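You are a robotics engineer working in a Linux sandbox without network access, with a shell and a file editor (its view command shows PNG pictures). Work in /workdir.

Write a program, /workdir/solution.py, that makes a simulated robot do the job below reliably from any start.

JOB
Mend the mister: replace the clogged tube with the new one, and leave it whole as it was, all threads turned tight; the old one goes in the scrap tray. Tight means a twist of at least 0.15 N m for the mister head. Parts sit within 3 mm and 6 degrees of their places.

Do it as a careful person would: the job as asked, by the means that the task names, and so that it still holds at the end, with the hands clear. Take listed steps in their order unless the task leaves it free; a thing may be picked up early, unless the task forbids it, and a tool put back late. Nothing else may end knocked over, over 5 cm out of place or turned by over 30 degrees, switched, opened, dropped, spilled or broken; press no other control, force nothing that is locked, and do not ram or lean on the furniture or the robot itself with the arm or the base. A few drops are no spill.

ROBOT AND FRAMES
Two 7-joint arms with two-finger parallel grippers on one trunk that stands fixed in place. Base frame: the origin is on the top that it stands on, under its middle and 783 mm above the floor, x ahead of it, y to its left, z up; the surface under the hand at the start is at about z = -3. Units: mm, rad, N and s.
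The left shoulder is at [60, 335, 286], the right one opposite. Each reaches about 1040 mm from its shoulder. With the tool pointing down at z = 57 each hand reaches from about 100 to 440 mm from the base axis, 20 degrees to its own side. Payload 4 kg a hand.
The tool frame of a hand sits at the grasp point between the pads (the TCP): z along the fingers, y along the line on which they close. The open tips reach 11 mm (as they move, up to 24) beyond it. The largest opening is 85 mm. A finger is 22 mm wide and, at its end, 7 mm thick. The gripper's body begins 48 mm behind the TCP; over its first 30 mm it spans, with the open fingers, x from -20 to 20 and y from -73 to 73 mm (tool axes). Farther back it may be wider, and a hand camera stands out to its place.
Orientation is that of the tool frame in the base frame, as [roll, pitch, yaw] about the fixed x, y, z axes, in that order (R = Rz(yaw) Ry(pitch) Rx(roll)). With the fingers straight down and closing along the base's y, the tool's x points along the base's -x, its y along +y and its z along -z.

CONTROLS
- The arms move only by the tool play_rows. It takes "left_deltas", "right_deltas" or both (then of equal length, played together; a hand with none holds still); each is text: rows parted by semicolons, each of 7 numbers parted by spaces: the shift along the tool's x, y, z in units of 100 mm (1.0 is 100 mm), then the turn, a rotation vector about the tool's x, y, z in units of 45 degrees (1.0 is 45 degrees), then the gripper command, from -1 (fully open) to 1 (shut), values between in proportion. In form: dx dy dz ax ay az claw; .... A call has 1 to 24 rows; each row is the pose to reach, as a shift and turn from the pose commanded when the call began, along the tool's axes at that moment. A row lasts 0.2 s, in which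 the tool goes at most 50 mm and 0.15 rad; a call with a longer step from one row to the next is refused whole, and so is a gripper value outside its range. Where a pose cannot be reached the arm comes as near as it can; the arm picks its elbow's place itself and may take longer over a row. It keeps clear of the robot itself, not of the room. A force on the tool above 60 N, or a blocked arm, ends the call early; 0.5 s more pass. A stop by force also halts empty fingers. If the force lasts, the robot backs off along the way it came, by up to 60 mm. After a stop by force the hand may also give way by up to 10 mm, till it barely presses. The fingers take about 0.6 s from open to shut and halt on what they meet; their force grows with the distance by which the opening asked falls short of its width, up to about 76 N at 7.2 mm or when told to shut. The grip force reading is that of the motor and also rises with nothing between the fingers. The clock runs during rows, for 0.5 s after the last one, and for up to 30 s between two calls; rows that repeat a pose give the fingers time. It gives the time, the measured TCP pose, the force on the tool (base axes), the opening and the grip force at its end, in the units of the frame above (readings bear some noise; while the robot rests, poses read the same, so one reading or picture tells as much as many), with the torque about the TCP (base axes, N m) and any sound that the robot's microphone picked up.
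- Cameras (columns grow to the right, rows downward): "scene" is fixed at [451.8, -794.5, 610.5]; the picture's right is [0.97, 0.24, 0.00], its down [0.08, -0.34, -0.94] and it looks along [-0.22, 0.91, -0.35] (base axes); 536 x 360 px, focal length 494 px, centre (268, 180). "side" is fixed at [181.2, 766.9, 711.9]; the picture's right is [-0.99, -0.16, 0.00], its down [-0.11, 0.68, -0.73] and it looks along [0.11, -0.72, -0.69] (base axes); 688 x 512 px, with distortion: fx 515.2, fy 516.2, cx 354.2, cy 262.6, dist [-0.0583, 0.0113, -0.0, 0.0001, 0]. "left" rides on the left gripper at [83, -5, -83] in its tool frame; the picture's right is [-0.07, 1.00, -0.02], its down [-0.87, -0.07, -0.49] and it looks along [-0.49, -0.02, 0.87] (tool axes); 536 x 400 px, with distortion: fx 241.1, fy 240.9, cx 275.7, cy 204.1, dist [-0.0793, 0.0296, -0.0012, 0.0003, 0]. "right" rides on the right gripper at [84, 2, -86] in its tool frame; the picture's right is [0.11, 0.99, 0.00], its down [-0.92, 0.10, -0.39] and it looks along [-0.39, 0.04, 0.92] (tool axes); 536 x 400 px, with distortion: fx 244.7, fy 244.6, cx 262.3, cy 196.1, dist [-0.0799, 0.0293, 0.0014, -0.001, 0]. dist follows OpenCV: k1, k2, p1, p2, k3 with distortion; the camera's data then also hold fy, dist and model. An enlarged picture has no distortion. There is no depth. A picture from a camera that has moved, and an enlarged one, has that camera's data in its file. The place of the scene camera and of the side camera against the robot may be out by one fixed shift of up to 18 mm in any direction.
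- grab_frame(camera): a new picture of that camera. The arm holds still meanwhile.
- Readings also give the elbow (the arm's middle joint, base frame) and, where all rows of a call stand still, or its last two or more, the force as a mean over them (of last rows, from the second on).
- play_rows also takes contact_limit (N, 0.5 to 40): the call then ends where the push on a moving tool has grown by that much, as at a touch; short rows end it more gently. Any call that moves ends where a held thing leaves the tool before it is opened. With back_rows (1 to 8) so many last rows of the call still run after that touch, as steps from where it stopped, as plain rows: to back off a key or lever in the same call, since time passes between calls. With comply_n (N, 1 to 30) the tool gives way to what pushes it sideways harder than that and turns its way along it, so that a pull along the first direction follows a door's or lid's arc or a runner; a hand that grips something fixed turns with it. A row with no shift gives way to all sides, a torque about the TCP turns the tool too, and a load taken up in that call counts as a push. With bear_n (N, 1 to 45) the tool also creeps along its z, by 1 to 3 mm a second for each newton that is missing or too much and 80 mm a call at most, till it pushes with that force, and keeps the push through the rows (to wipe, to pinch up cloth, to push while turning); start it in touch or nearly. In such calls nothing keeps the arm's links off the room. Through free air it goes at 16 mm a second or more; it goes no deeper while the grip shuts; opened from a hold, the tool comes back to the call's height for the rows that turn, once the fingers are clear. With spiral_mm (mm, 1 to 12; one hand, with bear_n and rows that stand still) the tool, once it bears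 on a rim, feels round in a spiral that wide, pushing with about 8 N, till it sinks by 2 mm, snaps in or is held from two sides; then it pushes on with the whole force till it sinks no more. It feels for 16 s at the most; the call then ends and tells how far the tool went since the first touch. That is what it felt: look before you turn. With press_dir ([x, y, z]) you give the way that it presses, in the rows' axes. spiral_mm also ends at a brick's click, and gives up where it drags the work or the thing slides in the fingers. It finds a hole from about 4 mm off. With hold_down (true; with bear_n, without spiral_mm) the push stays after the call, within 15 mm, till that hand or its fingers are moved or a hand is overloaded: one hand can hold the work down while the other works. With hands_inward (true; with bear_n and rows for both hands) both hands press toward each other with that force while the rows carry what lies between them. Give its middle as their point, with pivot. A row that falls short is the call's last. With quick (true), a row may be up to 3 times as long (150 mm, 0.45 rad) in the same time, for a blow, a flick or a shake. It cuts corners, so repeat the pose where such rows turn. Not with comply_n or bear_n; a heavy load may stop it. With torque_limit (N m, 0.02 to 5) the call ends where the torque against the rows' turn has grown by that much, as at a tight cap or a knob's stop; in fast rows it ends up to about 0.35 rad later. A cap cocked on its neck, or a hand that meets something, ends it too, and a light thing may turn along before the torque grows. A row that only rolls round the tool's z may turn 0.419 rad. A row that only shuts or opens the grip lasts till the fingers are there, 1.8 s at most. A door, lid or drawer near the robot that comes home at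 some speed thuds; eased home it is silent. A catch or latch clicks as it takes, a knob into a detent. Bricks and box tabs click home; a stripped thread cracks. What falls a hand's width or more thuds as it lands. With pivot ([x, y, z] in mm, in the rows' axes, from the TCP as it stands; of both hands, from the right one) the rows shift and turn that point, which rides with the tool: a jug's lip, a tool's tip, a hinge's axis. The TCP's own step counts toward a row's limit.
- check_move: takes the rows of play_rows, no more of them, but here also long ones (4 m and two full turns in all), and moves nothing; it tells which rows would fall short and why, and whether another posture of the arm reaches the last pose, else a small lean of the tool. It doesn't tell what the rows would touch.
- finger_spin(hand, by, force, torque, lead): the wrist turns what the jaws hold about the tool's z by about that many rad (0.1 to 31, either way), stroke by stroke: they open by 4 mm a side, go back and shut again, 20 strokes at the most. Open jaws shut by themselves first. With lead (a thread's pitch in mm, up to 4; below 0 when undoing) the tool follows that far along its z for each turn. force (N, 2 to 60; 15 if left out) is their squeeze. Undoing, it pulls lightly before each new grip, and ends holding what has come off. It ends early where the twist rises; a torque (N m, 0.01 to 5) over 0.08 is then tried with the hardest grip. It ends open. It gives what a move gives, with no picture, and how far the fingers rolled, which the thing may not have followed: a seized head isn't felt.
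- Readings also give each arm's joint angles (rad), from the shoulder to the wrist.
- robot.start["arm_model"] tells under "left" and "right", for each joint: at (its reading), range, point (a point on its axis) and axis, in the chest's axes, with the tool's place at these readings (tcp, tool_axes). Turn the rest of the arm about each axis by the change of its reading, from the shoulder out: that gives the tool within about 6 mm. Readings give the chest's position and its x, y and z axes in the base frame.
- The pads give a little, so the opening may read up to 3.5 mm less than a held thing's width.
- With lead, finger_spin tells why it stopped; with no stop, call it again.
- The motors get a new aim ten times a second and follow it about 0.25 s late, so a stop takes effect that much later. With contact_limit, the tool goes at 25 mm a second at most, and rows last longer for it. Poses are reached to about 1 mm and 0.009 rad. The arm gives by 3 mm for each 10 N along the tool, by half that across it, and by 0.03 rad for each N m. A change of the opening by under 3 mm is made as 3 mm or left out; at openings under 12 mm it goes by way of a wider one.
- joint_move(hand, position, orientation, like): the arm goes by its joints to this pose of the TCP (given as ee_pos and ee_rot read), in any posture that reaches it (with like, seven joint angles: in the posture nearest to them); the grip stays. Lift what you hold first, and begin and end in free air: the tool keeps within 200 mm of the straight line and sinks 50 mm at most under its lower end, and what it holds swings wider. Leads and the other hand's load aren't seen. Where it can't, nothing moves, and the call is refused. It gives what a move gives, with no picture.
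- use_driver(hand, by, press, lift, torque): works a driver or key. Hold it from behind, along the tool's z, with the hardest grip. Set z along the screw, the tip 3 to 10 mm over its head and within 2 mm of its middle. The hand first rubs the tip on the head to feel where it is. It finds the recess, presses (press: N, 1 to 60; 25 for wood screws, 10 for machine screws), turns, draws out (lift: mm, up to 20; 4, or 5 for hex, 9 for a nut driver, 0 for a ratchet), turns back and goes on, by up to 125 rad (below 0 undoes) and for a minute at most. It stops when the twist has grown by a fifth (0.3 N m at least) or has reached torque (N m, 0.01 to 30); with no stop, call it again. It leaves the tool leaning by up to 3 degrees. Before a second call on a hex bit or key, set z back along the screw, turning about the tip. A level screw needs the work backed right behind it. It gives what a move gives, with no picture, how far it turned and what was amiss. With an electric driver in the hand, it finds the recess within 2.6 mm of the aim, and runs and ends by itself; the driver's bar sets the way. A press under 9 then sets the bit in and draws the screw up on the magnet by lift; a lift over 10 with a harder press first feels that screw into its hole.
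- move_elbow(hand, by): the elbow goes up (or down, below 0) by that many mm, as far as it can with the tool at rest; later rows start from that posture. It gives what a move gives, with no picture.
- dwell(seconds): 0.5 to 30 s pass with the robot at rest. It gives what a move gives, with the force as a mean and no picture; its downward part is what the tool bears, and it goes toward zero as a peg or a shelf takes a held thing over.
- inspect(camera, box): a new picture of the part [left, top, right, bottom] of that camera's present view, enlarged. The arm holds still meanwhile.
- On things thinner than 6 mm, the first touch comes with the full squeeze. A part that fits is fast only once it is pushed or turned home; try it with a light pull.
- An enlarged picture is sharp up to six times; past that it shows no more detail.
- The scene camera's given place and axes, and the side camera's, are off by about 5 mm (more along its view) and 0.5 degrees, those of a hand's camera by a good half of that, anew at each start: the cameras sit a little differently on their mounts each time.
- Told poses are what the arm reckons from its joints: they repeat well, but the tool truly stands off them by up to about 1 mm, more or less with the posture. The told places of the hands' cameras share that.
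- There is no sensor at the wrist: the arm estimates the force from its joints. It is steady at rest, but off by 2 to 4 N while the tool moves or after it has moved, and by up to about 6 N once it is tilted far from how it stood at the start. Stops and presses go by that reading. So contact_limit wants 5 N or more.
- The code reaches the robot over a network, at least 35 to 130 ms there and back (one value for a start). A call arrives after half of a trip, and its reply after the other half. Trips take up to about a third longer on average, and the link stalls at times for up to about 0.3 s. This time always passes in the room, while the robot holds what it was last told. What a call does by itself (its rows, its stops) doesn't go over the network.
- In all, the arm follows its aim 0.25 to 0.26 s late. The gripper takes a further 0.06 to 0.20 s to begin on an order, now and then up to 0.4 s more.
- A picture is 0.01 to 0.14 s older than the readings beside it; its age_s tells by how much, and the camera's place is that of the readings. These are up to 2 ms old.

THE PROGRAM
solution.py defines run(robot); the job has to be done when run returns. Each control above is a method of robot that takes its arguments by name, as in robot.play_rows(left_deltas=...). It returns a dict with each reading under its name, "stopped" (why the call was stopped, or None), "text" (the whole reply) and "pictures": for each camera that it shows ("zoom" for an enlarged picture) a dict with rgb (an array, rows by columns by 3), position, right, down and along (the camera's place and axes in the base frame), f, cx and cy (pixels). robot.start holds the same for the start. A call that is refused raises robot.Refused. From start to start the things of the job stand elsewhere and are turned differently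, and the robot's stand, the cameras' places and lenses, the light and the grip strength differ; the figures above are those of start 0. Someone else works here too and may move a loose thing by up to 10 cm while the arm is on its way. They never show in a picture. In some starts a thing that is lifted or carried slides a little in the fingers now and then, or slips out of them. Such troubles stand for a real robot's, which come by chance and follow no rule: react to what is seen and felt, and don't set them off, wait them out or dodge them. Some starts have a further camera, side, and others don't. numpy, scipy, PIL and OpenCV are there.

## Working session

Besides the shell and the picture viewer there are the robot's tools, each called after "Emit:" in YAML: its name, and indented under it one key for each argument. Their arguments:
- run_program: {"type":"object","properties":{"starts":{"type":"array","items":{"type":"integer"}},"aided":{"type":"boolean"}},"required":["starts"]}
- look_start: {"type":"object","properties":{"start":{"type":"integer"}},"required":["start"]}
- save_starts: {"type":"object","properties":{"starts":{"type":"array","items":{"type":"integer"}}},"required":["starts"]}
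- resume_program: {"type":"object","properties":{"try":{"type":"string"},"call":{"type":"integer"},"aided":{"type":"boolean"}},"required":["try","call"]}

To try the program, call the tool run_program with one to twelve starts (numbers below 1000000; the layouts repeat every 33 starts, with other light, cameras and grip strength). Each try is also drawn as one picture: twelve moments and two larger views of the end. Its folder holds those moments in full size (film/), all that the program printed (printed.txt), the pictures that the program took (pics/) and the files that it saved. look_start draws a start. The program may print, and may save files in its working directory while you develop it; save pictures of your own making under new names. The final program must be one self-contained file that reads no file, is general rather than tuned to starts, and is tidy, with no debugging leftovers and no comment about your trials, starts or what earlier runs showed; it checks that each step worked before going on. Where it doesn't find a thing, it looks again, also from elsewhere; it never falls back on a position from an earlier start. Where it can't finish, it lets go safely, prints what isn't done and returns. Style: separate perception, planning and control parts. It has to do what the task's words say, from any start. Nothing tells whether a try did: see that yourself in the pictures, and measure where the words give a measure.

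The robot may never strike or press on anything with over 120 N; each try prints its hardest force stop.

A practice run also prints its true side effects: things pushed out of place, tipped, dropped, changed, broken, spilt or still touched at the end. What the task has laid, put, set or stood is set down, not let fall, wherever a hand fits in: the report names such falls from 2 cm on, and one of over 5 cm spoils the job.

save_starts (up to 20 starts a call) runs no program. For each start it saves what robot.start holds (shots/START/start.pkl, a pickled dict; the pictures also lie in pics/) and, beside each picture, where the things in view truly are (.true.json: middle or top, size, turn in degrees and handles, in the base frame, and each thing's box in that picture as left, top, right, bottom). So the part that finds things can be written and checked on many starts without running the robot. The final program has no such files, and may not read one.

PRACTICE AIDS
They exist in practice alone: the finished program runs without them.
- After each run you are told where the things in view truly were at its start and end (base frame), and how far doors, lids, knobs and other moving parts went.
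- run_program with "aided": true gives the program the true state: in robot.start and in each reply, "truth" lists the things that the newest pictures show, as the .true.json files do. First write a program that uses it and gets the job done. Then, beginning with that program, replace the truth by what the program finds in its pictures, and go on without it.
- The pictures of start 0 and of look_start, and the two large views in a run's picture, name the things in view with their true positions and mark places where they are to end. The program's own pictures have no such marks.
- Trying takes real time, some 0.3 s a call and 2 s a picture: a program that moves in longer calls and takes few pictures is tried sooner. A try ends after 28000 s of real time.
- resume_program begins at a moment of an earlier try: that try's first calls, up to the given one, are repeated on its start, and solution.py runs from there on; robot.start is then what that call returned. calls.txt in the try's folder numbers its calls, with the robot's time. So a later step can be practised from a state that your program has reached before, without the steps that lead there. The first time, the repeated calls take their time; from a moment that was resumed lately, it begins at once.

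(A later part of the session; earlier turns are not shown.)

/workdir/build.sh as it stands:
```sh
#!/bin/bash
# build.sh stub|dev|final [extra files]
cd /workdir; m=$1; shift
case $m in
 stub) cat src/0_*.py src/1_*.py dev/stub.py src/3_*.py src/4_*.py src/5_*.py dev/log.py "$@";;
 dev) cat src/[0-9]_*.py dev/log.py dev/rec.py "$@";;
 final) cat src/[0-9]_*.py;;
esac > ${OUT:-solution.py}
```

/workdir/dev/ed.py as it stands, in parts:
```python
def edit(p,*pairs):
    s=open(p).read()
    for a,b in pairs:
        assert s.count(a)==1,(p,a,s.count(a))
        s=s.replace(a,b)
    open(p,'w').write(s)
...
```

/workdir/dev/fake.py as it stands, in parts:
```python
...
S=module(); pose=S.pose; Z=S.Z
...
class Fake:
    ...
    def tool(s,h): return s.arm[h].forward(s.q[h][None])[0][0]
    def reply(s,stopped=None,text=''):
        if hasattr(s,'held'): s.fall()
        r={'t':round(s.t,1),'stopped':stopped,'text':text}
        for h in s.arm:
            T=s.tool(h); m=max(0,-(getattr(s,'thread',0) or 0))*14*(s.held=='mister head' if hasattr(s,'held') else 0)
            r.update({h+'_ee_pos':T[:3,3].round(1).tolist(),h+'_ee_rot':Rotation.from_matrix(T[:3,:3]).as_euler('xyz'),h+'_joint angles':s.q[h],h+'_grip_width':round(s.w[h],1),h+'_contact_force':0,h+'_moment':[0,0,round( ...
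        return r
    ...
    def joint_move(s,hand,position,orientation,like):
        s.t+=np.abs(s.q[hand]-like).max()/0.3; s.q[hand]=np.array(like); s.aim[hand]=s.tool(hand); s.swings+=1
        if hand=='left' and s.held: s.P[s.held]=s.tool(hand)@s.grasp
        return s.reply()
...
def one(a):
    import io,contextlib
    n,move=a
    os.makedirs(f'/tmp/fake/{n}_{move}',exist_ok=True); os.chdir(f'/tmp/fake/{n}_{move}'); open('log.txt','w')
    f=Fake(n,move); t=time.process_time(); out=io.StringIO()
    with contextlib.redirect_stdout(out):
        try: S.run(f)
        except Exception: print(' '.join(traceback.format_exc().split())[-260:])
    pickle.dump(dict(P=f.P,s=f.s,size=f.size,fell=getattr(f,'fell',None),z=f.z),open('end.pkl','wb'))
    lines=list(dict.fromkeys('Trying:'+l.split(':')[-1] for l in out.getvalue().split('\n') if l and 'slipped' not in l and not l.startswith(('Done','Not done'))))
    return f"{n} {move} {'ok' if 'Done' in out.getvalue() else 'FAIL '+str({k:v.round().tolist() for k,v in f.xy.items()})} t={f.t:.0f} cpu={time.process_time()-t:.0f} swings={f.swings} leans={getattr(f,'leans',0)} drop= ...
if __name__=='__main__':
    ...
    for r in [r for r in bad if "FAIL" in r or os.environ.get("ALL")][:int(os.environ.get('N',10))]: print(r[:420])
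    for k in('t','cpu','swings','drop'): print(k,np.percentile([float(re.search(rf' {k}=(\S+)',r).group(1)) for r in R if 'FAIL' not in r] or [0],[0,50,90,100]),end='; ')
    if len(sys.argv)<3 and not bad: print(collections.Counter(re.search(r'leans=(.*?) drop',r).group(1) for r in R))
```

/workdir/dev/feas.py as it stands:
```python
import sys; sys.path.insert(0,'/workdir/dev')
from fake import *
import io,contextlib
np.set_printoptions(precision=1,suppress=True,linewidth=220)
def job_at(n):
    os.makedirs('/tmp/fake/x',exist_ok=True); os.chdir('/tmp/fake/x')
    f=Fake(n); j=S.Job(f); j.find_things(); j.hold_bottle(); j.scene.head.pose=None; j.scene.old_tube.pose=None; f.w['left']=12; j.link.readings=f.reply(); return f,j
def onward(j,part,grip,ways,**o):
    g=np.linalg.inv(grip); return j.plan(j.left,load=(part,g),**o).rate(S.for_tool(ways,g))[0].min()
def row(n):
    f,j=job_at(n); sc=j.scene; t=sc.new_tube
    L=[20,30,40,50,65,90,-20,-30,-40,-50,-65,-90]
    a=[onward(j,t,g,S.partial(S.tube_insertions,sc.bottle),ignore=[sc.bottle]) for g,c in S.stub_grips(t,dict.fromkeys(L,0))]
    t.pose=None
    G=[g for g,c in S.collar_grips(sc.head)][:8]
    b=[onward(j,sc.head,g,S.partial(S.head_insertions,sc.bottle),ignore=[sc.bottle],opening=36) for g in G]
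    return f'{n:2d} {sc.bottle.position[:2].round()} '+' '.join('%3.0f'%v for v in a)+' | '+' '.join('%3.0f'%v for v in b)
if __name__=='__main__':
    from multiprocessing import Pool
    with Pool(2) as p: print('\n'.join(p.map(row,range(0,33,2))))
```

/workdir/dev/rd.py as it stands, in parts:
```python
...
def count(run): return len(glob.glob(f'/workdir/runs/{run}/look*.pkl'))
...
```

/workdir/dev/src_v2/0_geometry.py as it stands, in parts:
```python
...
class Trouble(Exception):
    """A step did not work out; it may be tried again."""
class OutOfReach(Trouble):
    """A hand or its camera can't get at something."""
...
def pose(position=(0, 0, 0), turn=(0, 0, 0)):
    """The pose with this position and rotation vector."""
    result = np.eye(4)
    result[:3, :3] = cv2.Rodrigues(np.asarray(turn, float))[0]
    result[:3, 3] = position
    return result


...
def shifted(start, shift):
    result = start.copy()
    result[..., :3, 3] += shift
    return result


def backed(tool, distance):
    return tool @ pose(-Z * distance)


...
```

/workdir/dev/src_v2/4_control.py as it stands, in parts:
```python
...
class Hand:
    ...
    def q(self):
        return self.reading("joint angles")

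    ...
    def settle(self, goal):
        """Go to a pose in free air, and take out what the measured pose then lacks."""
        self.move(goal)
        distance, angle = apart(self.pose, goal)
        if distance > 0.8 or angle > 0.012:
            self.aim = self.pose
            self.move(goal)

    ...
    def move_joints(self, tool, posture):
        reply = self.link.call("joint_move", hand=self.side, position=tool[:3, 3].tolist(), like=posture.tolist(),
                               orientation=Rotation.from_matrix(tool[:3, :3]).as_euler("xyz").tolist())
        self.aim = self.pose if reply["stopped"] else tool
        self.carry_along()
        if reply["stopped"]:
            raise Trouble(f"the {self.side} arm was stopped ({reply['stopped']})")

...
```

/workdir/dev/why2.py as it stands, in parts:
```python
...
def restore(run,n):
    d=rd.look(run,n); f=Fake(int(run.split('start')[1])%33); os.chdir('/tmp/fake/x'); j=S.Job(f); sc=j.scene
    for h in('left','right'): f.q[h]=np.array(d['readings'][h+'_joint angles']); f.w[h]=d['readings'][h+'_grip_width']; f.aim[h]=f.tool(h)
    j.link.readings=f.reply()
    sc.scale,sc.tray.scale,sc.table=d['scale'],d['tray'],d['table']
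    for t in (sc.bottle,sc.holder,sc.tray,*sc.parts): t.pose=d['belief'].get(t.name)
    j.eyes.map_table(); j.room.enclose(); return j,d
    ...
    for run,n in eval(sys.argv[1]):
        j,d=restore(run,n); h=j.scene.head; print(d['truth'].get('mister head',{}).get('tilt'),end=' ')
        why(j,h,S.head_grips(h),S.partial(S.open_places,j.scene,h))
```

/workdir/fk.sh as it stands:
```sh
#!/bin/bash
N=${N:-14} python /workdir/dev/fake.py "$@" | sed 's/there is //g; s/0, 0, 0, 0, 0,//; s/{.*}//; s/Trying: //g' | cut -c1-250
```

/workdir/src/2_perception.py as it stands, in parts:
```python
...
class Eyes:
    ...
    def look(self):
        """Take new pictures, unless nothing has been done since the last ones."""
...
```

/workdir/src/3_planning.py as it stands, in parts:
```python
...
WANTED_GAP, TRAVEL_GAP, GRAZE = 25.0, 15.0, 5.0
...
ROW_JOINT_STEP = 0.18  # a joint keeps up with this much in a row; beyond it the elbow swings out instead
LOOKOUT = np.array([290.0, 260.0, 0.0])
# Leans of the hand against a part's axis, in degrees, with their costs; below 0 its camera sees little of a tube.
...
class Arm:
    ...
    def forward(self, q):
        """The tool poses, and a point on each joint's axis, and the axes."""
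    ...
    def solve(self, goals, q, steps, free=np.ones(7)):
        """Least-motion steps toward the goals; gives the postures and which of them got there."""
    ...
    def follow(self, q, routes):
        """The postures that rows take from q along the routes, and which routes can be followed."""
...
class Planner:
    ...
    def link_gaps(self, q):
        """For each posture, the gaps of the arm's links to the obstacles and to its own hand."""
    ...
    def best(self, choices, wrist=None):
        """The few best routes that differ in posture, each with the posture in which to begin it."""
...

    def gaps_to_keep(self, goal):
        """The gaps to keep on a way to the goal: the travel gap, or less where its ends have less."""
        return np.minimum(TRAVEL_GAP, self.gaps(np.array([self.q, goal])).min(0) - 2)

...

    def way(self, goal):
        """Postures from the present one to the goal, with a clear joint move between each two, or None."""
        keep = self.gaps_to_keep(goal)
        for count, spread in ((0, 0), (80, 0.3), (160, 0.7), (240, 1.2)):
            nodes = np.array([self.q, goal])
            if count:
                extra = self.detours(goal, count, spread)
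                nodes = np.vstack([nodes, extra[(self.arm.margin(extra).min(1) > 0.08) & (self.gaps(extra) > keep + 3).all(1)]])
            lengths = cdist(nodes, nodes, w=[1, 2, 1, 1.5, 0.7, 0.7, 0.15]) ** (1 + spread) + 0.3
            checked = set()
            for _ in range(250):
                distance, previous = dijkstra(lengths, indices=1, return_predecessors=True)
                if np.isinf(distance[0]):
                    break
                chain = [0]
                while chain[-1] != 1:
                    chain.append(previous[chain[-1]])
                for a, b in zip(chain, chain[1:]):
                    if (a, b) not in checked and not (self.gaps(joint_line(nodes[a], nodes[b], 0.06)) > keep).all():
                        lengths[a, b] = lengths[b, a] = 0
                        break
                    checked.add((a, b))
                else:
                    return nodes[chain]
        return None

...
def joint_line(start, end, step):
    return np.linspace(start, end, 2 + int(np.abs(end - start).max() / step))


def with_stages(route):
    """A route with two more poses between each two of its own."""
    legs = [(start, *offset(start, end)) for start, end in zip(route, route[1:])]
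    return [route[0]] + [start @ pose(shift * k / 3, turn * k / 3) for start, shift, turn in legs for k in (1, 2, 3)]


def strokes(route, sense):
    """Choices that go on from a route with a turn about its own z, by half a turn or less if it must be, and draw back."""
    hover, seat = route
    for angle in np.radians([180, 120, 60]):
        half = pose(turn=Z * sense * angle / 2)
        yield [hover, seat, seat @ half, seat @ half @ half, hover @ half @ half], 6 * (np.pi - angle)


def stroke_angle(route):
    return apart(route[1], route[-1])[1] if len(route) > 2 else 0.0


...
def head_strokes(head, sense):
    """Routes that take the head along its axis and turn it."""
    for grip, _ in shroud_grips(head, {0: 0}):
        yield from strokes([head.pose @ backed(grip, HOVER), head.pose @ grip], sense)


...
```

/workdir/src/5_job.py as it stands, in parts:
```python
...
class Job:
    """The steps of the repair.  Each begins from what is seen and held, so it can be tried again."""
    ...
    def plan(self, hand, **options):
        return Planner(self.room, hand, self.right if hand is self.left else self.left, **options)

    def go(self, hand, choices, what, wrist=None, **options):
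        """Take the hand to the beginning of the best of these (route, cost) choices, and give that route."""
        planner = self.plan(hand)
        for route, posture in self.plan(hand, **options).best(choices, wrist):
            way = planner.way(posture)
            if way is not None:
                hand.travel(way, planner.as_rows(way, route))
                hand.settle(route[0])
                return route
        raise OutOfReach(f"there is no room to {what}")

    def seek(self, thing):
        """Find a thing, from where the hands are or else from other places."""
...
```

```bash
cd /workdir && mkdir -p /tmp/fake/x && cat > dev/elbow.py <<'E'
from why2 import *
np.set_printoptions(precision=2,suppress=True,linewidth=200)
run='030_start5026'
for n in range(rd.count(run)-10,rd.count(run)-1):
    j,d=restore(run,n); L=j.left; r=d['readings']
    print(n,'t',r['t'],'q',np.array(r['left_joint angles']),'elbow',r['left_elbow'])
    hover=L.pose; seat=S.backed(hover,-65)
    route=next(S.strokes([hover,seat],1))[0]
    R=np.array([S.with_stages(route)]); tr,ok=L.arm.follow(L.q[None],R)
    P=j.plan(L,ignore=[j.scene.head,j.scene.bottle,*j.scene.tubes])
    print('    predicted seat',tr[0,3],'turned',tr[0,9],'back',tr[0,-1],'elbow',L.arm.forward(tr[0,[9,-1]])[1][:,3].round().tolist(), 'gaps',P.link_gaps(tr[0]).min(0).round())
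E
cd dev && python elbow.py 2>&1 | cut -c1-330
```

```text
21 t 298.2 q [ 0.56  0.03 -0.16  2.19  0.01  0.92 -0.74] elbow [74.1, 328.1, 706.0]
    predicted seat [ 0.58  0.18 -0.16  2.32  0.05  0.65 -0.79] turned [ 0.05  0.26 -0.79  2.3   0.3   0.68  2.08] back [-0.12  0.08 -0.88  2.18  0.08  0.92  2.33] elbow [[162.0, 332.0, 694.0], [86.0, 341.0, 706.0]] gaps [372. 357.  66. 248. 216. 191. 346. 380. 187. 460.  43. 340. 290. 125.]
22 t 322.8 q [ 0.21 -0.   -0.52  2.11  0.02  1.04 -0.75] elbow [56.7, 336.9, 707.1]
    predicted seat [ 0.25  0.13 -0.53  2.25  0.12  0.79 -0.87] turned [-0.21  0.24 -1.09  2.24  0.31  0.83  2.05] back [-0.49  0.03 -1.22  2.09  0.05  1.04  2.37] elbow [[151.0, 358.0, 696.0], [61.0, 342.0, 707.0]] gaps [404. 383.  49. 250. 240. 208. 378. 412. 187. 465.  21. 352. 295. 126.]
23 t 348.1 q [-0.21  0.01 -0.92  2.1   0.02  1.03 -0.73] elbow [56.0, 337.0, 707.2]
    predicted seat [-0.09  0.19 -0.91  2.24  0.22  0.8  -0.98] turned [-0.36  0.74 -1.68  2.24  0.82  1.17  1.37] back [-0.47  0.69 -1.86  2.1   0.68  1.35  1.47] elbow [[316.0, 440.0, 601.0], [288.0, 461.0, 614.0]] gaps [403. 383. -39. 197. 242. 207. 375. 411. 175. 457. -85. 187. 287. 122.]
24 t 363.3 q [-0.37  0.71 -1.8   2.13  0.72  1.29  1.41] elbow [307.0, 439.0, 609.0]
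    predicted seat [-0.25  0.76 -1.6   2.25  0.87  1.11  1.3 ] turned [ 0.02  1.41 -2.15  2.26  1.06  1.89  3.87] back [ 0.01  1.29 -2.25  2.13  0.93  1.94  3.92] elbow [[475.0, 335.0, 357.0], [463.0, 340.0, 408.0]] gaps [294. 349. -18.  62. 215. 202. 270. 359. 145. 372. -63.  28. 224.  86.]
25 t 373.4 q [ 0.61 -0.02 -0.1   2.13 -0.01  1.02 -0.74] elbow [56.1, 339.1, 707.0]
    predicted seat [ 0.61  0.1  -0.11  2.27  0.01  0.77 -0.76] turned [ 0.31  0.12 -0.44  2.26  0.07  0.77  2.31] back [ 0.27 -0.01 -0.43  2.12 -0.01  1.02  2.41] elbow [[108.0, 321.0, 704.0], [55.0, 337.0, 707.0]] gaps [401. 382.  87. 248. 243. 204. 372. 408. 188. 463.  72. 394. 293. 124.]
26 t 410.4 q [ 0.33 -0.01 -0.38  2.13 -0.    1.02 -0.74] elbow [56.0, 337.9, 706.9]
    predicted seat [ 0.35  0.12 -0.39  2.26  0.07  0.76 -0.83] turned [-0.05  0.18 -0.86  2.25  0.2   0.78  2.17] back [-0.19  0.   -0.89  2.11  0.01  1.02  2.41] elbow [[130.0, 341.0, 701.0], [55.0, 337.0, 707.0]] gaps [401. 382.  65. 248. 244. 205. 372. 408. 188. 464.  44. 373. 295. 126.]
27 t 448.1 q [-0.07  0.01 -0.79  2.12  0.01  1.01 -0.76] elbow [59.1, 337.0, 707.1]
    predicted seat [ 0.01  0.18 -0.79  2.25  0.19  0.77 -0.97] turned [-0.38  0.6  -1.56  2.25  0.73  1.02  1.49] back [-0.54  0.56 -1.78  2.11  0.59  1.22  1.6 ] elbow [[271.0, 427.0, 637.0], [240.0, 453.0, 646.0]] gaps [398. 379. -33. 235. 241. 204. 370. 406. 180. 460. -77. 231. 291. 125.]
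28 t 474.8 q [-0.48  0.61 -1.77  2.15  0.64  1.2   1.53] elbow [260.9, 451.2, 634.9]
    predicted seat [-0.33  0.64 -1.54  2.28  0.79  1.    1.42] turned [-0.07  1.34 -2.1   2.28  1.05  1.8   3.92] back [-0.09  1.23 -2.22  2.15  0.91  1.86  3.97] elbow [[467.0, 372.0, 386.0], [452.0, 379.0, 432.0]] gaps [319. 365. -31.  68. 226. 196. 288. 373. 148. 399. -75.  36. 242.  91.]
29 t 486.2 q [ 0.39 -0.01 -0.32  2.13 -0.    1.01 -0.77] elbow [58.0, 336.8, 706.9]
    predicted seat [ 0.41  0.12 -0.33  2.27  0.06  0.75 -0.85] turned [ 0.    0.18 -0.79  2.26  0.18  0.76  2.15] back [-0.12  0.01 -0.82  2.12  0.01  1.01  2.37] elbow [[130.0, 337.0, 701.0], [59.0, 337.0, 707.0]] gaps [397. 379.  69. 247. 240. 203. 369. 405. 188. 464.  48. 372. 293. 127.]
```

```bash
cd /workdir && cat > dev/elbow2.py <<'E'
from why2 import *
np.set_printoptions(precision=2,suppress=True,linewidth=200)
run='030_start5026'
for n in (22,26):
    j,d=restore(run,n); L=j.left; sc=j.scene; f=j.link.robot
    hover=L.pose; seat=S.backed(hover,-65)
    route=next(S.strokes([hover,seat],1))[0]
    R=np.array([S.with_stages(route)]); tr,ok=L.arm.follow(L.q[None],R)
    f.q['left']=tr[0,-1]; j.link.readings=f.reply()
    sc.head.pose=rd.look(run,n+1)['belief']['mister head']
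    P=j.plan(L,ignore=[sc.head,sc.bottle,*sc.tubes],graze=S.GRAZE)
    print('from',L.q)
    for route,post in P.best(S.head_strokes(sc.head,1)):
        t,_=L.arm.follow(post[None],np.array([S.with_stages(route)]))
        way=j.plan(L).way(post)
        print('  ',post,'angle',round(S.stroke_angle(route),2),'end',t[0,-1],'way',len(way))
E
cd dev && python elbow2.py 2>&1 | cut -c1-330; grep -h "^178 \|^216 " ../runs/030_start5026/log.txt | cut -c1-500
```

```text
from [-0.49  0.03 -1.22  2.09  0.05  1.04  2.37]
   [ 0.72 -0.02  0.    2.13  0.01  1.03 -0.74] angle 3.14 end [ 0.42 -0.01 -0.3   2.12  0.    1.03  2.41] way 2
from [-0.19  0.   -0.89  2.11  0.01  1.02  2.41]
   [ 0.72 -0.01  0.    2.14  0.01  1.01 -0.77] angle 3.14 end [ 0.38 -0.   -0.33  2.13  0.01  1.01  2.38] way 2
178 t 347.4 joint move_joints<swing<travel<go [] L [257.5, 157.9, 236.3] F [0.5, -0.5, 0.0] Mz -0.34 0.45 w 48.4 q [-0.2, 0.0, -0.9, 2.1, 0.0, 1.0, -0.7]  
216 t 447.4 joint move_joints<swing<travel<go [] L [257.2, 157.2, 231.5] F [3.2, -1.1, -0.1] Mz -0.22 0.2 w 48.4 q [-0.1, 0.0, -0.8, 2.1, 0.0, 1.0, -0.8]  ['hardest press of base, trunk or arm so far: 59 N', 'stops so far: 1']
```

```bash
cd /workdir && cat > dev/e9.py <<'E'

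def run(robot):
    np.set_printoptions(precision=2, suppress=True, linewidth=200)
    job = Job(robot); L = job.left
    print('from', L.q)
    def to(goal):
        t0 = job.link.readings['t']
        L.move_joints(L.arm.forward(goal[None])[0][0], goal)
        print('asked', goal, 'got', L.q, round(job.link.readings['t'] - t0, 1), [l for l in job.link.readings['text'].split('\n') if not l.startswith(('left', 'right', 'chest', 't:'))])
    here = L.pose
    def with_swing(tool, s, q7=None):
        q = L.q.copy(); q[0] += s - q[2]; q[2] = s
        if q7 is not None: q[6] = q7
        return L.arm.solve(tool[None], q[None], 20, np.array([1, 1, 0, 1, 1, 1, 1.0]))[0][0]
    back = here @ pose(turn=-Z * np.pi)
    g = with_swing(back, 0, -0.74)
    to(g); to(g); to(g)
    to(with_swing(back, -1.0))
    to(with_swing(back, 0.5))
    to(with_swing(back, -1.0))
    to(with_swing(shifted(back, (60, -50, 0)), 0))
    to(with_swing(back, 0))
    to(with_swing(back, -0.4))
    to(with_swing(back, -0.8))
    to(with_swing(back, -0.6))
E
./build.sh dev dev/e9.py
```

```text
(no output)
```

Emit:
resume_program:
  try: "030_start5026"
  call: 177

```text
start 5026: the program ran to its end; ended at 372 s after 11 calls; force stops 0; side effects: ms bottle is still touched; picture: runs/031_start5026/film.png
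truly, at the start (base frame, mm): mister bottle middle [258.0, 158.0, 57.0], turned 140.0 degrees; new tube middle [283.0, 333.0, 67.0], turned 167.0 degrees; mister head middle [245.0, 161.0, 133.0], turned -13.0 degrees; scrap top [183.0, 311.0, 2.0], turned -90.0 degrees; lint roller middle [347.0, 662.0, 140.0], turned -94.0 degrees; iron rest middle [291.0, -103.0, 10.0], turned -83.0 degrees; lid middle [583.0, 702.0, 382.0], turned -92.0 degrees; tube holder middle [283.0, 333.0, 37.0], turned -117.0 degrees; peg basket middle [439.0, 764.0, 578.0], turned -83.0 degrees; laundry detergent middle [583.0, 702.0, 257.0], turned -92.0 degrees; cream shawl middle [605.0, -254.0, 83.0], its own corners [[466.0, -114.0, 81.0], [499.0, -421.0, 81.0], [504.0, -418.0, 87.0], [471.0, -115.0, 87.0]], 28% lying open; white napkin middle [520.0, 238.0, -2.0], its own corners [[309.0, 392.0, -1.0], [369.0, 50.0, -2.0], [709.0, 96.0, -1.0], [650.0, 438.0, -1.0]], 100% lying open; maroon wrap middle [584.0, -274.0, 63.0], its own corners [[451.0, -115.0, 59.0], [492.0, -473.0, 60.0], [496.0, -466.0, 64.0], [456.0, -117.0, 64.0]], 29% lying open; scrap tray middle [183.0, 311.0, 12.0], turned -90.0 degrees; green scarf middle [579.0, -272.0, 50.0], its own corners [[445.0, -115.0, 47.0], [484.0, -459.0, 48.0], [489.0, -456.0, 50.0], [451.0, -116.0, 49.0]], 28% lying open
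truly, at the end (base frame, mm): mister bottle middle [258.0, 158.0, 57.0], turned 143.0 degrees; new tube middle [257.0, 158.0, 71.0], turned -108.0 degrees; mister head middle [271.0, 159.0, 137.0], turned -179.0 degrees; clogged tube middle [186.0, 321.0, 11.0], turned 175.0 degrees; scrap top [183.0, 311.0, 2.0], turned -90.0 degrees; tube holder middle [283.0, 333.0, 37.0], turned -117.0 degrees; scrap tray middle [183.0, 311.0, 12.0], turned -90.0 degrees; iron rest middle [291.0, -103.0, 10.0], turned -83.0 degrees; white napkin middle [520.0, 238.0, -1.0], its own corners [[309.0, 392.0, -1.0], [369.0, 50.0, -2.0], [709.0, 96.0, -1.0], [650.0, 437.0, -1.0]], 100% lying open
from [-0.54  0.03 -1.25  2.1   0.03  1.03  2.4 ]
asked [ 0.71 -0.02  0.    2.13  0.    1.04 -0.73] got [-0.18  0.   -0.88  2.11  0.    1.03 -0.72] 10.0 []
asked [ 0.71 -0.02  0.    2.13  0.    1.04 -0.73] got [-0.18  0.   -0.88  2.11  0.    1.03 -0.72] 3.1 []
asked [ 0.71 -0.02  0.    2.13  0.    1.04 -0.73] got [-0.18  0.   -0.88  2.11  0.    1.03 -0.71] 3.0 []
asked [-0.3   0.01 -1.    2.1   0.01  1.03 -0.72] got [-0.18  0.   -0.88  2.11  0.    1.03 -0.71] 1.1 []
asked [ 1.23 -0.04  0.5   2.14  0.02  1.04 -0.75] got [-0.59  0.04 -1.31  2.1   0.05  1.04 -0.77] 4.2 []
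asked [-0.3   0.01 -1.    2.1   0.01  1.03 -0.72] got [-0.47  0.03 -1.19  2.1   0.04  1.03 -0.75] 1.7 []
asked [ 0.71  0.16  0.    1.93  0.    1.06 -0.73] got [ 0.68  0.16 -0.04  1.93  0.01  1.05 -0.73] 3.7 []
asked [ 0.71 -0.02  0.    2.13  0.    1.04 -0.73] got [ 0.66 -0.02 -0.04  2.13 -0.    1.03 -0.73] 1.3 []
asked [ 0.31 -0.01 -0.4   2.11 -0.    1.04 -0.72] got [ 0.66 -0.02 -0.04  2.13 -0.    1.03 -0.73] 1.8 []
asked [-0.1   0.   -0.8   2.11  0.    1.04 -0.72] got [ 0.66 -0.02 -0.04  2.13 -0.    1.03 -0.73] 2.7 []
asked [ 0.1  -0.   -0.6   2.11 -0.    1.04 -0.72] got [ 0.66 -0.02 -0.04  2.13 -0.    1.03 -0.73] 2.1 []
```

```bash
cd /workdir && cat > dev/lean.py <<'E'
import glob,re,sys,numpy as np
out=[]
for f in sorted(sum((glob.glob(f'/workdir/runs/{p}*/log.txt') for p in sys.argv[1:]),[])):
    Q=[(l.split()[0],eval(re.search(r' q (\[[^]]*\])',l).group(1))) for l in open(f) if ' L [' in l and ' q [' in l and ('roll' in l or 'let_go<grip_head' in l)]
    if not Q: continue
    q=np.array([x for _,x in Q]); lean=q[:,1]*np.sin(q[:,2]); k=np.abs(lean).argmax()
    out.append('%s lean %.2f q3 %.1f..%.1f q2min %.1f'%(f.split('/')[-2].replace('_start','/'),lean[k],q[:,2].min(),q[:,2].max(),q[np.abs(q[:,1]).argmin(),1]))
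for i in range(0,len(out),2): print(' | '.join(out[i:i+2]))
E
python dev/lean.py 024 025 028 030
cat > dev/e9.py <<'E'

def run(robot):
    np.set_printoptions(precision=2, suppress=True, linewidth=200)
    job = Job(robot); L = job.left
    def to(goal, show=True):
        q = L.q
        L.move_joints(L.arm.forward(goal[None])[0][0], goal)
        if show: print('from', q[:3], 'asked', goal[:3], 'got', L.q[:3])
    here = L.pose
    def with_swing(tool, s, q7=None):
        q = L.q.copy(); q[0] += s - q[2]; q[2] = s
        if q7 is not None: q[6] = q7
        return L.arm.solve(tool[None], q[None], 20, np.array([1, 1, 0, 1, 1, 1, 1.0]))[0][0]
    back = here @ pose(turn=-Z * np.pi)
    out = np.array([60, -50, 0.])
    to(with_swing(shifted(back, out), 0, -0.74))
    for shift in (out * .25, out * .4, out * .55, out * .75, Z * 20, Z * 35, Z * 50, Z * 75):
        to(with_swing(shifted(back, out), -0.6), False)
        to(with_swing(shifted(back, shift), -0.6), False)
        to(with_swing(shifted(back, shift), 0))
E
./build.sh dev dev/e9.py
```

```text
024/3006 lean -0.06 q3 -0.3..0.2 q2min 0.1 | 024/3007 lean -0.01 q3 -0.1..0.1 q2min -0.0
024/3008 lean 0.06 q3 -0.4..-0.0 q2min -0.0 | 024/3009 lean 0.04 q3 -0.2..0.2 q2min -0.1
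024/3010 lean -0.06 q3 -0.3..0.2 q2min 0.1 | 024/3012 lean -0.14 q3 -0.5..0.3 q2min 0.1
024/3013 lean -0.60 q3 -1.7..0.5 q2min -0.0 | 024/3014 lean -0.26 q3 -0.7..0.4 q2min 0.2
024/3015 lean 0.14 q3 -0.6..0.8 q2min 0.1 | 024/3016 lean -0.16 q3 -0.9..0.9 q2min 0.0
024/3025 lean 0.23 q3 -0.8..0.4 q2min -0.1 | 025/3011 lean -0.14 q3 -0.9..0.6 q2min 0.0
025/3013 lean -0.95 q3 -2.0..0.5 q2min -0.0 | 025/4027 lean -0.09 q3 -0.3..0.3 q2min 0.1
025/4040 lean 0.28 q3 -0.6..0.6 q2min 0.4 | 025/4043 lean -0.12 q3 -0.4..0.3 q2min 0.2
025/4044 lean -0.05 q3 -0.5..0.4 q2min -0.0 | 025/4053 lean -0.19 q3 -0.5..0.4 q2min 0.2
025/4054 lean 0.12 q3 -0.4..0.4 q2min 0.1 | 025/4056 lean 0.10 q3 -0.4..0.5 q2min 0.0
025/4058 lean -0.17 q3 -1.0..0.7 q2min 0.0 | 028/4026 lean 0.11 q3 -0.5..0.6 q2min 0.1
028/4028 lean -0.17 q3 -1.1..0.6 q2min 0.0 | 028/4041 lean -0.12 q3 -0.4..0.3 q2min 0.2
028/4042 lean 0.12 q3 -0.4..0.4 q2min 0.2 | 028/4045 lean -0.09 q3 -0.4..0.3 q2min 0.1
028/4046 lean -0.19 q3 -0.5..0.5 q2min 0.2 | 028/4047 lean -0.12 q3 -0.4..0.3 q2min 0.1
028/4049 lean -0.12 q3 -0.4..0.3 q2min 0.1 | 028/4050 lean -0.17 q3 -1.0..0.6 q2min 0.0
028/4051 lean 0.12 q3 -0.4..0.4 q2min 0.2 | 028/4052 lean 0.12 q3 0.0..0.4 q2min 0.1
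028/4055 lean 0.06 q3 -0.4..0.3 q2min 0.1 | 030/5022 lean -0.06 q3 -0.2..0.3 q2min -0.1
030/5026 lean -0.79 q3 -1.8..0.5 q2min -0.0
```

Emit:
resume_program:
  try: "030_start5026"
  call: 177

```text
start 5026: the program ran to its end; ended at 393 s after 25 calls; force stops 0; side effects: ms bottle is still touched; picture: runs/032_start5026/film.png
truly, at the start (base frame, mm): mister bottle middle [258.0, 158.0, 57.0], turned 140.0 degrees; new tube middle [283.0, 333.0, 67.0], turned 167.0 degrees; mister head middle [245.0, 161.0, 133.0], turned -13.0 degrees; scrap top [183.0, 311.0, 2.0], turned -90.0 degrees; lint roller middle [347.0, 662.0, 140.0], turned -94.0 degrees; iron rest middle [291.0, -103.0, 10.0], turned -83.0 degrees; lid middle [583.0, 702.0, 382.0], turned -92.0 degrees; tube holder middle [283.0, 333.0, 37.0], turned -117.0 degrees; peg basket middle [439.0, 764.0, 578.0], turned -83.0 degrees; laundry detergent middle [583.0, 702.0, 257.0], turned -92.0 degrees; cream shawl middle [605.0, -254.0, 83.0], its own corners [[466.0, -114.0, 81.0], [499.0, -421.0, 81.0], [504.0, -418.0, 87.0], [471.0, -115.0, 87.0]], 28% lying open; white napkin middle [520.0, 238.0, -2.0], its own corners [[309.0, 392.0, -1.0], [369.0, 50.0, -2.0], [709.0, 96.0, -1.0], [650.0, 438.0, -1.0]], 100% lying open; maroon wrap middle [584.0, -274.0, 63.0], its own corners [[451.0, -115.0, 59.0], [492.0, -473.0, 60.0], [496.0, -466.0, 64.0], [456.0, -117.0, 64.0]], 29% lying open; scrap tray middle [183.0, 311.0, 12.0], turned -90.0 degrees; green scarf middle [579.0, -272.0, 50.0], its own corners [[445.0, -115.0, 47.0], [484.0, -459.0, 48.0], [489.0, -456.0, 50.0], [451.0, -116.0, 49.0]], 28% lying open
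truly, at the end (base frame, mm): mister bottle middle [258.0, 158.0, 57.0], turned 143.0 degrees; mister head middle [271.0, 159.0, 137.0], turned -179.0 degrees; clogged tube middle [186.0, 321.0, 11.0], turned 175.0 degrees; scrap top [183.0, 311.0, 2.0], turned -90.0 degrees; tube holder middle [283.0, 333.0, 37.0], turned -117.0 degrees; scrap tray middle [183.0, 311.0, 12.0], turned -90.0 degrees; iron rest middle [291.0, -103.0, 10.0], turned -83.0 degrees; white napkin middle [520.0, 238.0, -1.0], its own corners [[309.0, 392.0, -1.0], [369.0, 50.0, -2.0], [709.0, 96.0, -1.0], [650.0, 437.0, -1.0]], 100% lying open
from [-0.54  0.03 -1.25] asked [0.71 0.16 0.  ] got [ 0.66  0.16 -0.06]
from [ 0.19  0.04 -0.54] asked [0.71 0.03 0.  ] got [ 0.46  0.04 -0.26]
from [ 0.17  0.08 -0.57] asked [0.71 0.05 0.  ] got [ 0.66  0.06 -0.05]
from [ 0.19  0.11 -0.57] asked [0.71 0.08 0.  ] got [ 0.59  0.09 -0.13]
from [ 0.21  0.16 -0.57] asked [0.71 0.12 0.  ] got [ 0.69  0.12 -0.02]
from [ 0.14 -0.04 -0.55] asked [ 0.71 -0.05  0.  ] got [ 0.55 -0.04 -0.15]
from [ 0.13 -0.06 -0.54] asked [ 0.71 -0.06  0.  ] got [ 0.61 -0.06 -0.09]
from [ 0.12 -0.08 -0.55] asked [ 0.71 -0.08  0.  ] got [ 0.71 -0.08 -0.  ]
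from [ 0.11 -0.1  -0.53] asked [ 0.71 -0.1   0.  ] got [ 0.64 -0.1  -0.07]
```

```bash
cd /workdir && python - <<'E'
import sys; sys.path.insert(0,'dev')
from ed import *
edit('src/3_planning.py',
("LOOKOUT = np.array(","UPRIGHT = 0.07  # a joint move steers by the elbow, so it can't turn an upper arm that leans less than this\nLOOKOUT = np.array("),
("""                    if (a, b) not in checked and not (self.gaps(joint_line(nodes[a], nodes[b], 0.06)) > keep).all():
""","""                    if (a, b) not in checked and not self.passable(nodes[a], nodes[b], keep):
"""),
("""    def way(self, goal):
""","""    def passable(self, start, end, keep):
        \"\"\"Whether a joint move between two postures really ends in the second, and keeps these gaps.\"\"\"
        line = joint_line(start, end, 0.06)
        upright = np.abs(line[:, 1]) < UPRIGHT
        unsteered = upright[-1] * upright.mean() * abs(end[2] - start[2])
        return unsteered < 0.15 and (self.gaps(line) > keep).all()

    def way(self, goal):
"""),
("""    def gaps_to_keep(self, goal):
""","""    def serves(self, q, meant, route):
        \"\"\"Whether the links stay clear along a route that begins in this posture instead of the one that was meant.\"\"\"
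        trails = self.arm.follow(np.array([q, meant]), np.array([with_stages(route)] * 2))[0]
        gaps, meant_gaps = (self.link_gaps(trail).min(0) for trail in trails)
        return (gaps > np.minimum(TRAVEL_GAP, meant_gaps - WANTED_GAP)).all()

    def gaps_to_keep(self, goal):
"""))
edit('src/5_job.py',
("""        planner = self.plan(hand)
        for route, posture in self.plan(hand, **options).best(choices, wrist):
""","""        planner, chooser = self.plan(hand), self.plan(hand, **options)
        for route, posture in chooser.best(choices, wrist):
"""),
("""                hand.settle(route[0])
                return route
        raise OutOfReach(""","""                hand.settle(route[0])
                if not chooser.serves(hand.q, posture, route):
                    raise Trouble(f"the {hand.side} elbow is badly placed to {what}")
                return route
        raise OutOfReach("""))
edit('dev/fake.py',
("""        s.t+=np.abs(s.q[hand]-like).max()/0.3; s.q[hand]=np.array(like);""",
"""        like=np.array(like); line=S.joint_line(s.q[hand],like,.01); up=np.abs(line[:,1])<.045
        if up[-1]:
            q=like.copy(); q3=line[len(up)-up[::-1].argmin() if not up.all() else 0,2]; q[0]+=q3-q[2]; q[2]=q3
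            like=s.arm[hand].solve(s.arm[hand].forward(like[None])[0],q[None],20,np.array([1,1,0,1,1,1,1.]))[0][0]
        s.t+=np.abs(s.q[hand]-like).max()/0.3; s.q[hand]=np.array(like);"""),
("""        r={'t':round(s.t,1),""","""        s.lean=max(getattr(s,'lean',0),abs(s.q['left'][1]*np.sin(s.q['left'][2]))*(getattr(s,'held',0)=='mister head'))
        r={'t':round(s.t,1),"""),
("""swings={f.swings} ""","""swings={f.swings} lean={f.lean:.2f} """),
("""('t','cpu','swings','drop')""","""('t','cpu','swings','drop','lean')"""),
("""('Done','Not done')""","""('Done','Not done','The mister head came tight at')"""))
E
ALL=1 ./fk.sh "range(33)"
```

```text
33 runs 0 with trouble 0 failed
t [360.  373.  387.8 401. ]; cpu [ 9. 10. 12. 14.]; swings [14. 20. 27. 30.]; drop [10. 17. 24. 30.]; lean [0.04 0.11 0.2  0.31]; Counter()
```

```bash
cd /workdir && ALL=1 ./fk.sh "range(33)" "['v1','v2']"
```

```text
66 runs 2 with trouble 0 failed
18 v1 ok t=531 cpu=34 swings=35 lean=0.01 leans=[ 0, 50, 50, 90, 0, 0, 0, 0, 0, 0, 0] drop=19 s=1.08 no room to grip the clogged tube.
18 v2 ok t=414 cpu=19 swings=27 lean=0.05 leans=[ 50, 90, 0, 0, 0, 0, 0, 0] drop=18 s=1.08 no room to grip the clogged tube.
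t [345.  374.  429.5 531. ]; cpu [ 8.  10.  12.5 34. ]; swings [13. 20. 27. 38.]; drop [11. 18. 23. 28.]; lean [0.01  0.12  0.235 0.75 ]; 
```

```bash
cd /workdir && ./fk.sh "range(33)" "[1]"; echo; grep -c "elbow" /tmp/fake/all.txt; sed -i 's/^UPRIGHT = 0.07/UPRIGHT = 0.00/' src/3_planning.py; ALL=1 ./fk.sh "[10,2,8]"; sed -i 's/^UPRIGHT = 0.00/UPRIGHT = 0.07/' src/3_planning.py; ./build.sh dev; grep -n "^UPRIGHT" solution.py
```

```text
33 runs 1 with trouble 1 failed
4 1 FAIL  t=172 cpu=3 swings=14 lean=0.00 leans=0 drop=-1  no room to grip the mister head.
t [355. 376. 391. 403.]; cpu [ 8. 10. 11. 13.]; swings [14.  20.  28.8 31. ]; drop [10. 17. 23. 30.]; lean [0.04  0.1   0.189 0.31 ]; 

0
3 runs 3 with trouble 3 failed
10 None FAIL  t=358 cpu=8 swings=25 lean=0.26 leans=[ 38, 20, 0, 0, 0] drop=16  the left elbow is badly placed to grip the mister head.
2 None FAIL  t=319 cpu=9 swings=28 lean=0.61 leans=[ 38, 0, 0, 0] drop=11  the left elbow is badly placed to grip the mister head.
8 None FAIL  t=124 cpu=2 swings=12 lean=0.21 leans=[0, 0, 0] drop=-1  the left elbow is badly placed to grip the mister head.
t [0. 0. 0. 0.]; cpu [0. 0. 0. 0.]; swings [0. 0. 0. 0.]; drop [0. 0. 0. 0.]; lean [0. 0. 0. 0.]; 
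759:UPRIGHT = 0.07  # a joint move steers by the elbow, so it can't turn an upper arm that leans less than this
```

```bash
cd /workdir && sed -i 's/raise Trouble(f"the {hand.side} elbow is badly/raise OutOfReach(f"the {hand.side} elbow is badly/' src/5_job.py && python - <<'E'
import glob,re,numpy as np
for f in sorted(glob.glob('/tmp/fake/*_v[12]/log.txt')):
    L=[l for l in open(f) if ' L [' in l and ' q [' in l]
    q=np.array([eval(re.search(r' q (\[[^]]*\])',l).group(1)) for l in L]); lean=q[:,1]*np.sin(q[:,2]); k=np.abs(lean).argmax()
    if abs(lean[k])>.38: print(f.split('/')[3],round(lean[k],2),L[k].split()[0],L[k].split()[4][:50],q[k])
E
sed -i 's/^UPRIGHT = 0.07/UPRIGHT = 0.00/' src/3_planning.py; ALL=1 ./fk.sh "[10,2,8]"; sed -i 's/^UPRIGHT = 0.00/UPRIGHT = 0.07/' src/3_planning.py; ./build.sh dev; grep -n "^UPRIGHT" solution.py
```

```text
18_v1 0.58 113 feel<lower<put_down<put_aside [ 0.2  0.9  0.7  2.5 -0.9  0.9 -2.5]
22_v1 0.78 46 roll<unscrew_head<park_head<attempt [-2.6 -1.  -0.9  2.5 -0.7  1.4 -0. ]
3 runs 3 with trouble 0 failed
10 None ok t=426 cpu=10 swings=23 lean=0.26 leans=[ 38, 20, 0, 0, 0, 0, 0] drop=16  the left elbow is badly placed to grip the mister head.
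2 None ok t=427 cpu=11 swings=27 lean=0.61 leans=[ 38, 0, 0, 0, 0, 0, 0] drop=11  the left elbow is badly placed to grip the mister head.
8 None ok t=396 cpu=10 swings=21 lean=0.21 leans=[ 38, 0, 0, 0, 0, 0, 0] drop=22  the left elbow is badly placed to grip the mister head.
t [396.  426.  426.8 427. ]; cpu [10.  10.  10.8 11. ]; swings [21.  23.  26.2 27. ]; drop [11.  16.  20.8 22. ]; lean [0.21 0.26 0.54 0.61]; 
759:UPRIGHT = 0.07  # a joint move steers by the elbow, so it can't turn an upper arm that leans less than this
```

```bash
cd /workdir && grep ' L \[' /tmp/fake/22_v1/log.txt | sed -e 's/<[a-z_<0-9]*//; s/ F .* q / q /; s/, / /g' | sed -n 1,42p | cut -c1-130; grep "^22 v1" /tmp/fake/all.txt
```

```text
4 t 16.0 play_ travel [24] L [319.3 285.3 343.8] q [0.3 -0.1 0.1 1.8 -0.0 1.4 -0.7]  ['']
5 t 17.6 play_ travel [5] L [290.0 260.0 330.0] q [0.4 -0.2 0.1 1.9 0.0 1.4 -0.3]  ['']
6 t 18.4 play_ move [1] L [290.0 260.0 330.0] q [0.4 -0.2 0.1 1.9 0.0 1.4 -0.3]  ['']
18 t 29.8 play_ set_opening [3] L [290.0 260.0 330.0] q [0.4 -0.2 0.1 1.9 0.0 1.4 -0.3]  ['']
19 t 36.7 joint move_joints [] L [203.1 409.1 222.4] q [-0.9 -0.3 -0.3 2.4 -0.1 1.0 1.7]  ['']
20 t 37.5 play_ move [1] L [203.1 409.1 222.4] q [-0.9 -0.3 -0.3 2.4 -0.1 1.0 1.7]  ['']
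23 t 38.3 play_ move [1] L [202.1 409.6 222.9] q [-0.9 -0.3 -0.3 2.4 -0.1 1.0 1.7]  ['']
24 t 41.5 play_ feel [13 8.0] L [202.1 409.6 157.9] q [-0.9 -0.1 -0.4 2.5 -0.1 0.7 1.7]  ['']
25 t 42.7 play_ set_opening [3] L [202.1 409.6 157.9] q [-0.9 -0.1 -0.4 2.5 -0.1 0.7 1.7]  ['']
26 t 46.9 play_ roll [18 1.5] L [202.1 409.6 159.3] q [-1.4 -0.1 -0.8 2.5 -0.1 0.7 -1.3]  ['']
27 t 48.1 play_ set_opening [3] L [202.1 409.6 159.3] q [-1.4 -0.1 -0.8 2.5 -0.1 0.7 -1.3]  ['']
28 t 49.3 play_ move [3] L [202.1 409.6 224.3] q [-1.4 -0.3 -0.6 2.3 -0.2 1.1 -1.2]  ['']
29 t 60.2 joint move_joints [] L [202.1 409.6 224.3] q [-1.6 -0.4 -0.7 2.3 -0.3 1.1 2.1]  ['']
30 t 61.0 play_ move [1] L [202.1 409.6 224.3] q [-1.6 -0.4 -0.7 2.3 -0.3 1.1 2.1]  ['']
33 t 61.8 play_ move [1] L [201.7 409.2 224.4] q [-1.6 -0.4 -0.7 2.3 -0.3 1.1 2.1]  ['']
34 t 65.0 play_ feel [13 8.0] L [201.7 409.2 159.4] q [-1.7 -0.2 -1.0 2.5 -0.2 0.8 2.0]  ['']
35 t 66.2 play_ set_opening [3] L [201.7 409.2 159.4] q [-1.7 -0.2 -1.0 2.5 -0.2 0.8 2.0]  ['']
36 t 70.4 play_ roll [18 1.5] L [201.7 409.2 160.7] q [-2.6 -0.9 -0.9 2.5 -0.7 1.4 -0.0]  ['']
37 t 71.6 play_ set_opening [3] L [201.7 409.2 160.7] q [-2.6 -0.9 -0.9 2.5 -0.7 1.4 -0.0]  ['']
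38 t 72.8 play_ move [3] L [201.7 409.2 225.7] q [-2.5 -0.9 -0.7 2.3 -0.6 1.6 -0.1]  ['']
39 t 80.3 joint move_joints [] L [201.7 409.2 225.7] q [-1.6 -0.4 -0.7 2.3 -0.3 1.1 2.1]  ['']
40 t 81.1 play_ move [1] L [201.7 409.2 225.7] q [-1.6 -0.4 -0.7 2.3 -0.3 1.1 2.1]  ['']
43 t 81.9 play_ move [1] L [201.5 409.6 226.1] q [-1.6 -0.4 -0.7 2.3 -0.3 1.1 2.1]  ['']
44 t 85.1 play_ feel [13 8.0] L [201.5 409.6 161.1] q [-1.7 -0.2 -1.0 2.5 -0.2 0.8 2.0]  ['']
45 t 86.3 play_ set_opening [3] L [201.5 409.6 161.1] q [-1.7 -0.2 -1.0 2.5 -0.2 0.8 2.0]  ['']
46 t 90.5 play_ roll [18 1.5] L [201.5 409.6 162.5] q [-2.6 -1.0 -0.9 2.5 -0.7 1.4 -0.0]  ['']
47 t 91.3 play_ feel [7 6] L [201.5 409.6 162.5] q [-2.6 -1.0 -0.9 2.5 -0.7 1.4 -0.0] touch ['']
48 t 92.1 play_ feel [1 8.0] L [201.4 409.7 162.4] q [-2.6 -1.0 -0.9 2.5 -0.7 1.4 -0.0]  ['']
49 t 93.3 play_ set_opening [3] L [201.4 409.7 162.4] q [-2.6 -1.0 -0.9 2.5 -0.7 1.4 -0.0]  ['']
50 t 94.5 play_ move [3] L [201.4 409.7 227.4] q [-2.5 -0.9 -0.7 2.3 -0.6 1.6 -0.1]  ['']
51 t 101.9 joint move_joints [] L [201.4 409.7 227.4] q [-1.6 -0.4 -0.7 2.3 -0.3 1.1 2.1]  ['']
52 t 102.7 play_ move [1] L [201.4 409.7 227.4] q [-1.6 -0.4 -0.7 2.3 -0.3 1.1 2.1]  ['']
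55 t 103.5 play_ move [1] L [202.3 408.9 227.1] q [-1.6 -0.4 -0.7 2.3 -0.3 1.1 2.1]  ['']
56 t 106.7 play_ feel [13 8.0] L [202.3 408.9 162.1] q [-1.7 -0.2 -1.0 2.5 -0.2 0.8 2.0]  ['']
57 t 107.9 play_ set_opening [3] L [202.3 408.9 162.1] q [-1.7 -0.2 -1.0 2.5 -0.2 0.8 2.0]  ['']
58 t 112.1 play_ roll [18 1.5] L [202.3 408.9 163.4] q [-2.6 -1.0 -0.9 2.5 -0.7 1.4 0.0]  ['']
59 t 112.9 play_ feel [7 6] L [202.3 408.9 163.4] q [-2.6 -1.0 -0.9 2.5 -0.7 1.4 0.0] touch ['']
60 t 113.7 play_ feel [1 8.0] L [202.3 409.0 163.4] q [-2.6 -1.0 -0.9 2.5 -0.7 1.4 0.0]  ['']
61 t 114.9 play_ set_opening [3] L [202.3 409.0 163.4] q [-2.6 -1.0 -0.9 2.5 -0.7 1.4 0.0]  ['']
62 t 116.1 play_ move [3] L [202.3 409.0 228.4] q [-2.5 -0.9 -0.7 2.3 -0.6 1.6 -0.1]  ['']
63 t 123.5 joint move_joints [] L [202.3 409.0 228.4] q [-1.6 -0.4 -0.7 2.3 -0.3 1.1 2.1]  ['']
64 t 124.3 play_ move [1] L [202.3 409.0 228.4] q [-1.6 -0.4 -0.7 2.3 -0.3 1.1 2.1]  ['']
```

```bash
cd /workdir && ./build.sh dev && grep -n "^UPRIGHT\|badly placed" solution.py | cut -c1-120
```

```text
759:UPRIGHT = 0.07  # a joint move steers by the elbow, so it can't turn an upper arm that leans less than this
1427:                    raise OutOfReach(f"the {hand.side} elbow is badly placed to {what}")
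```

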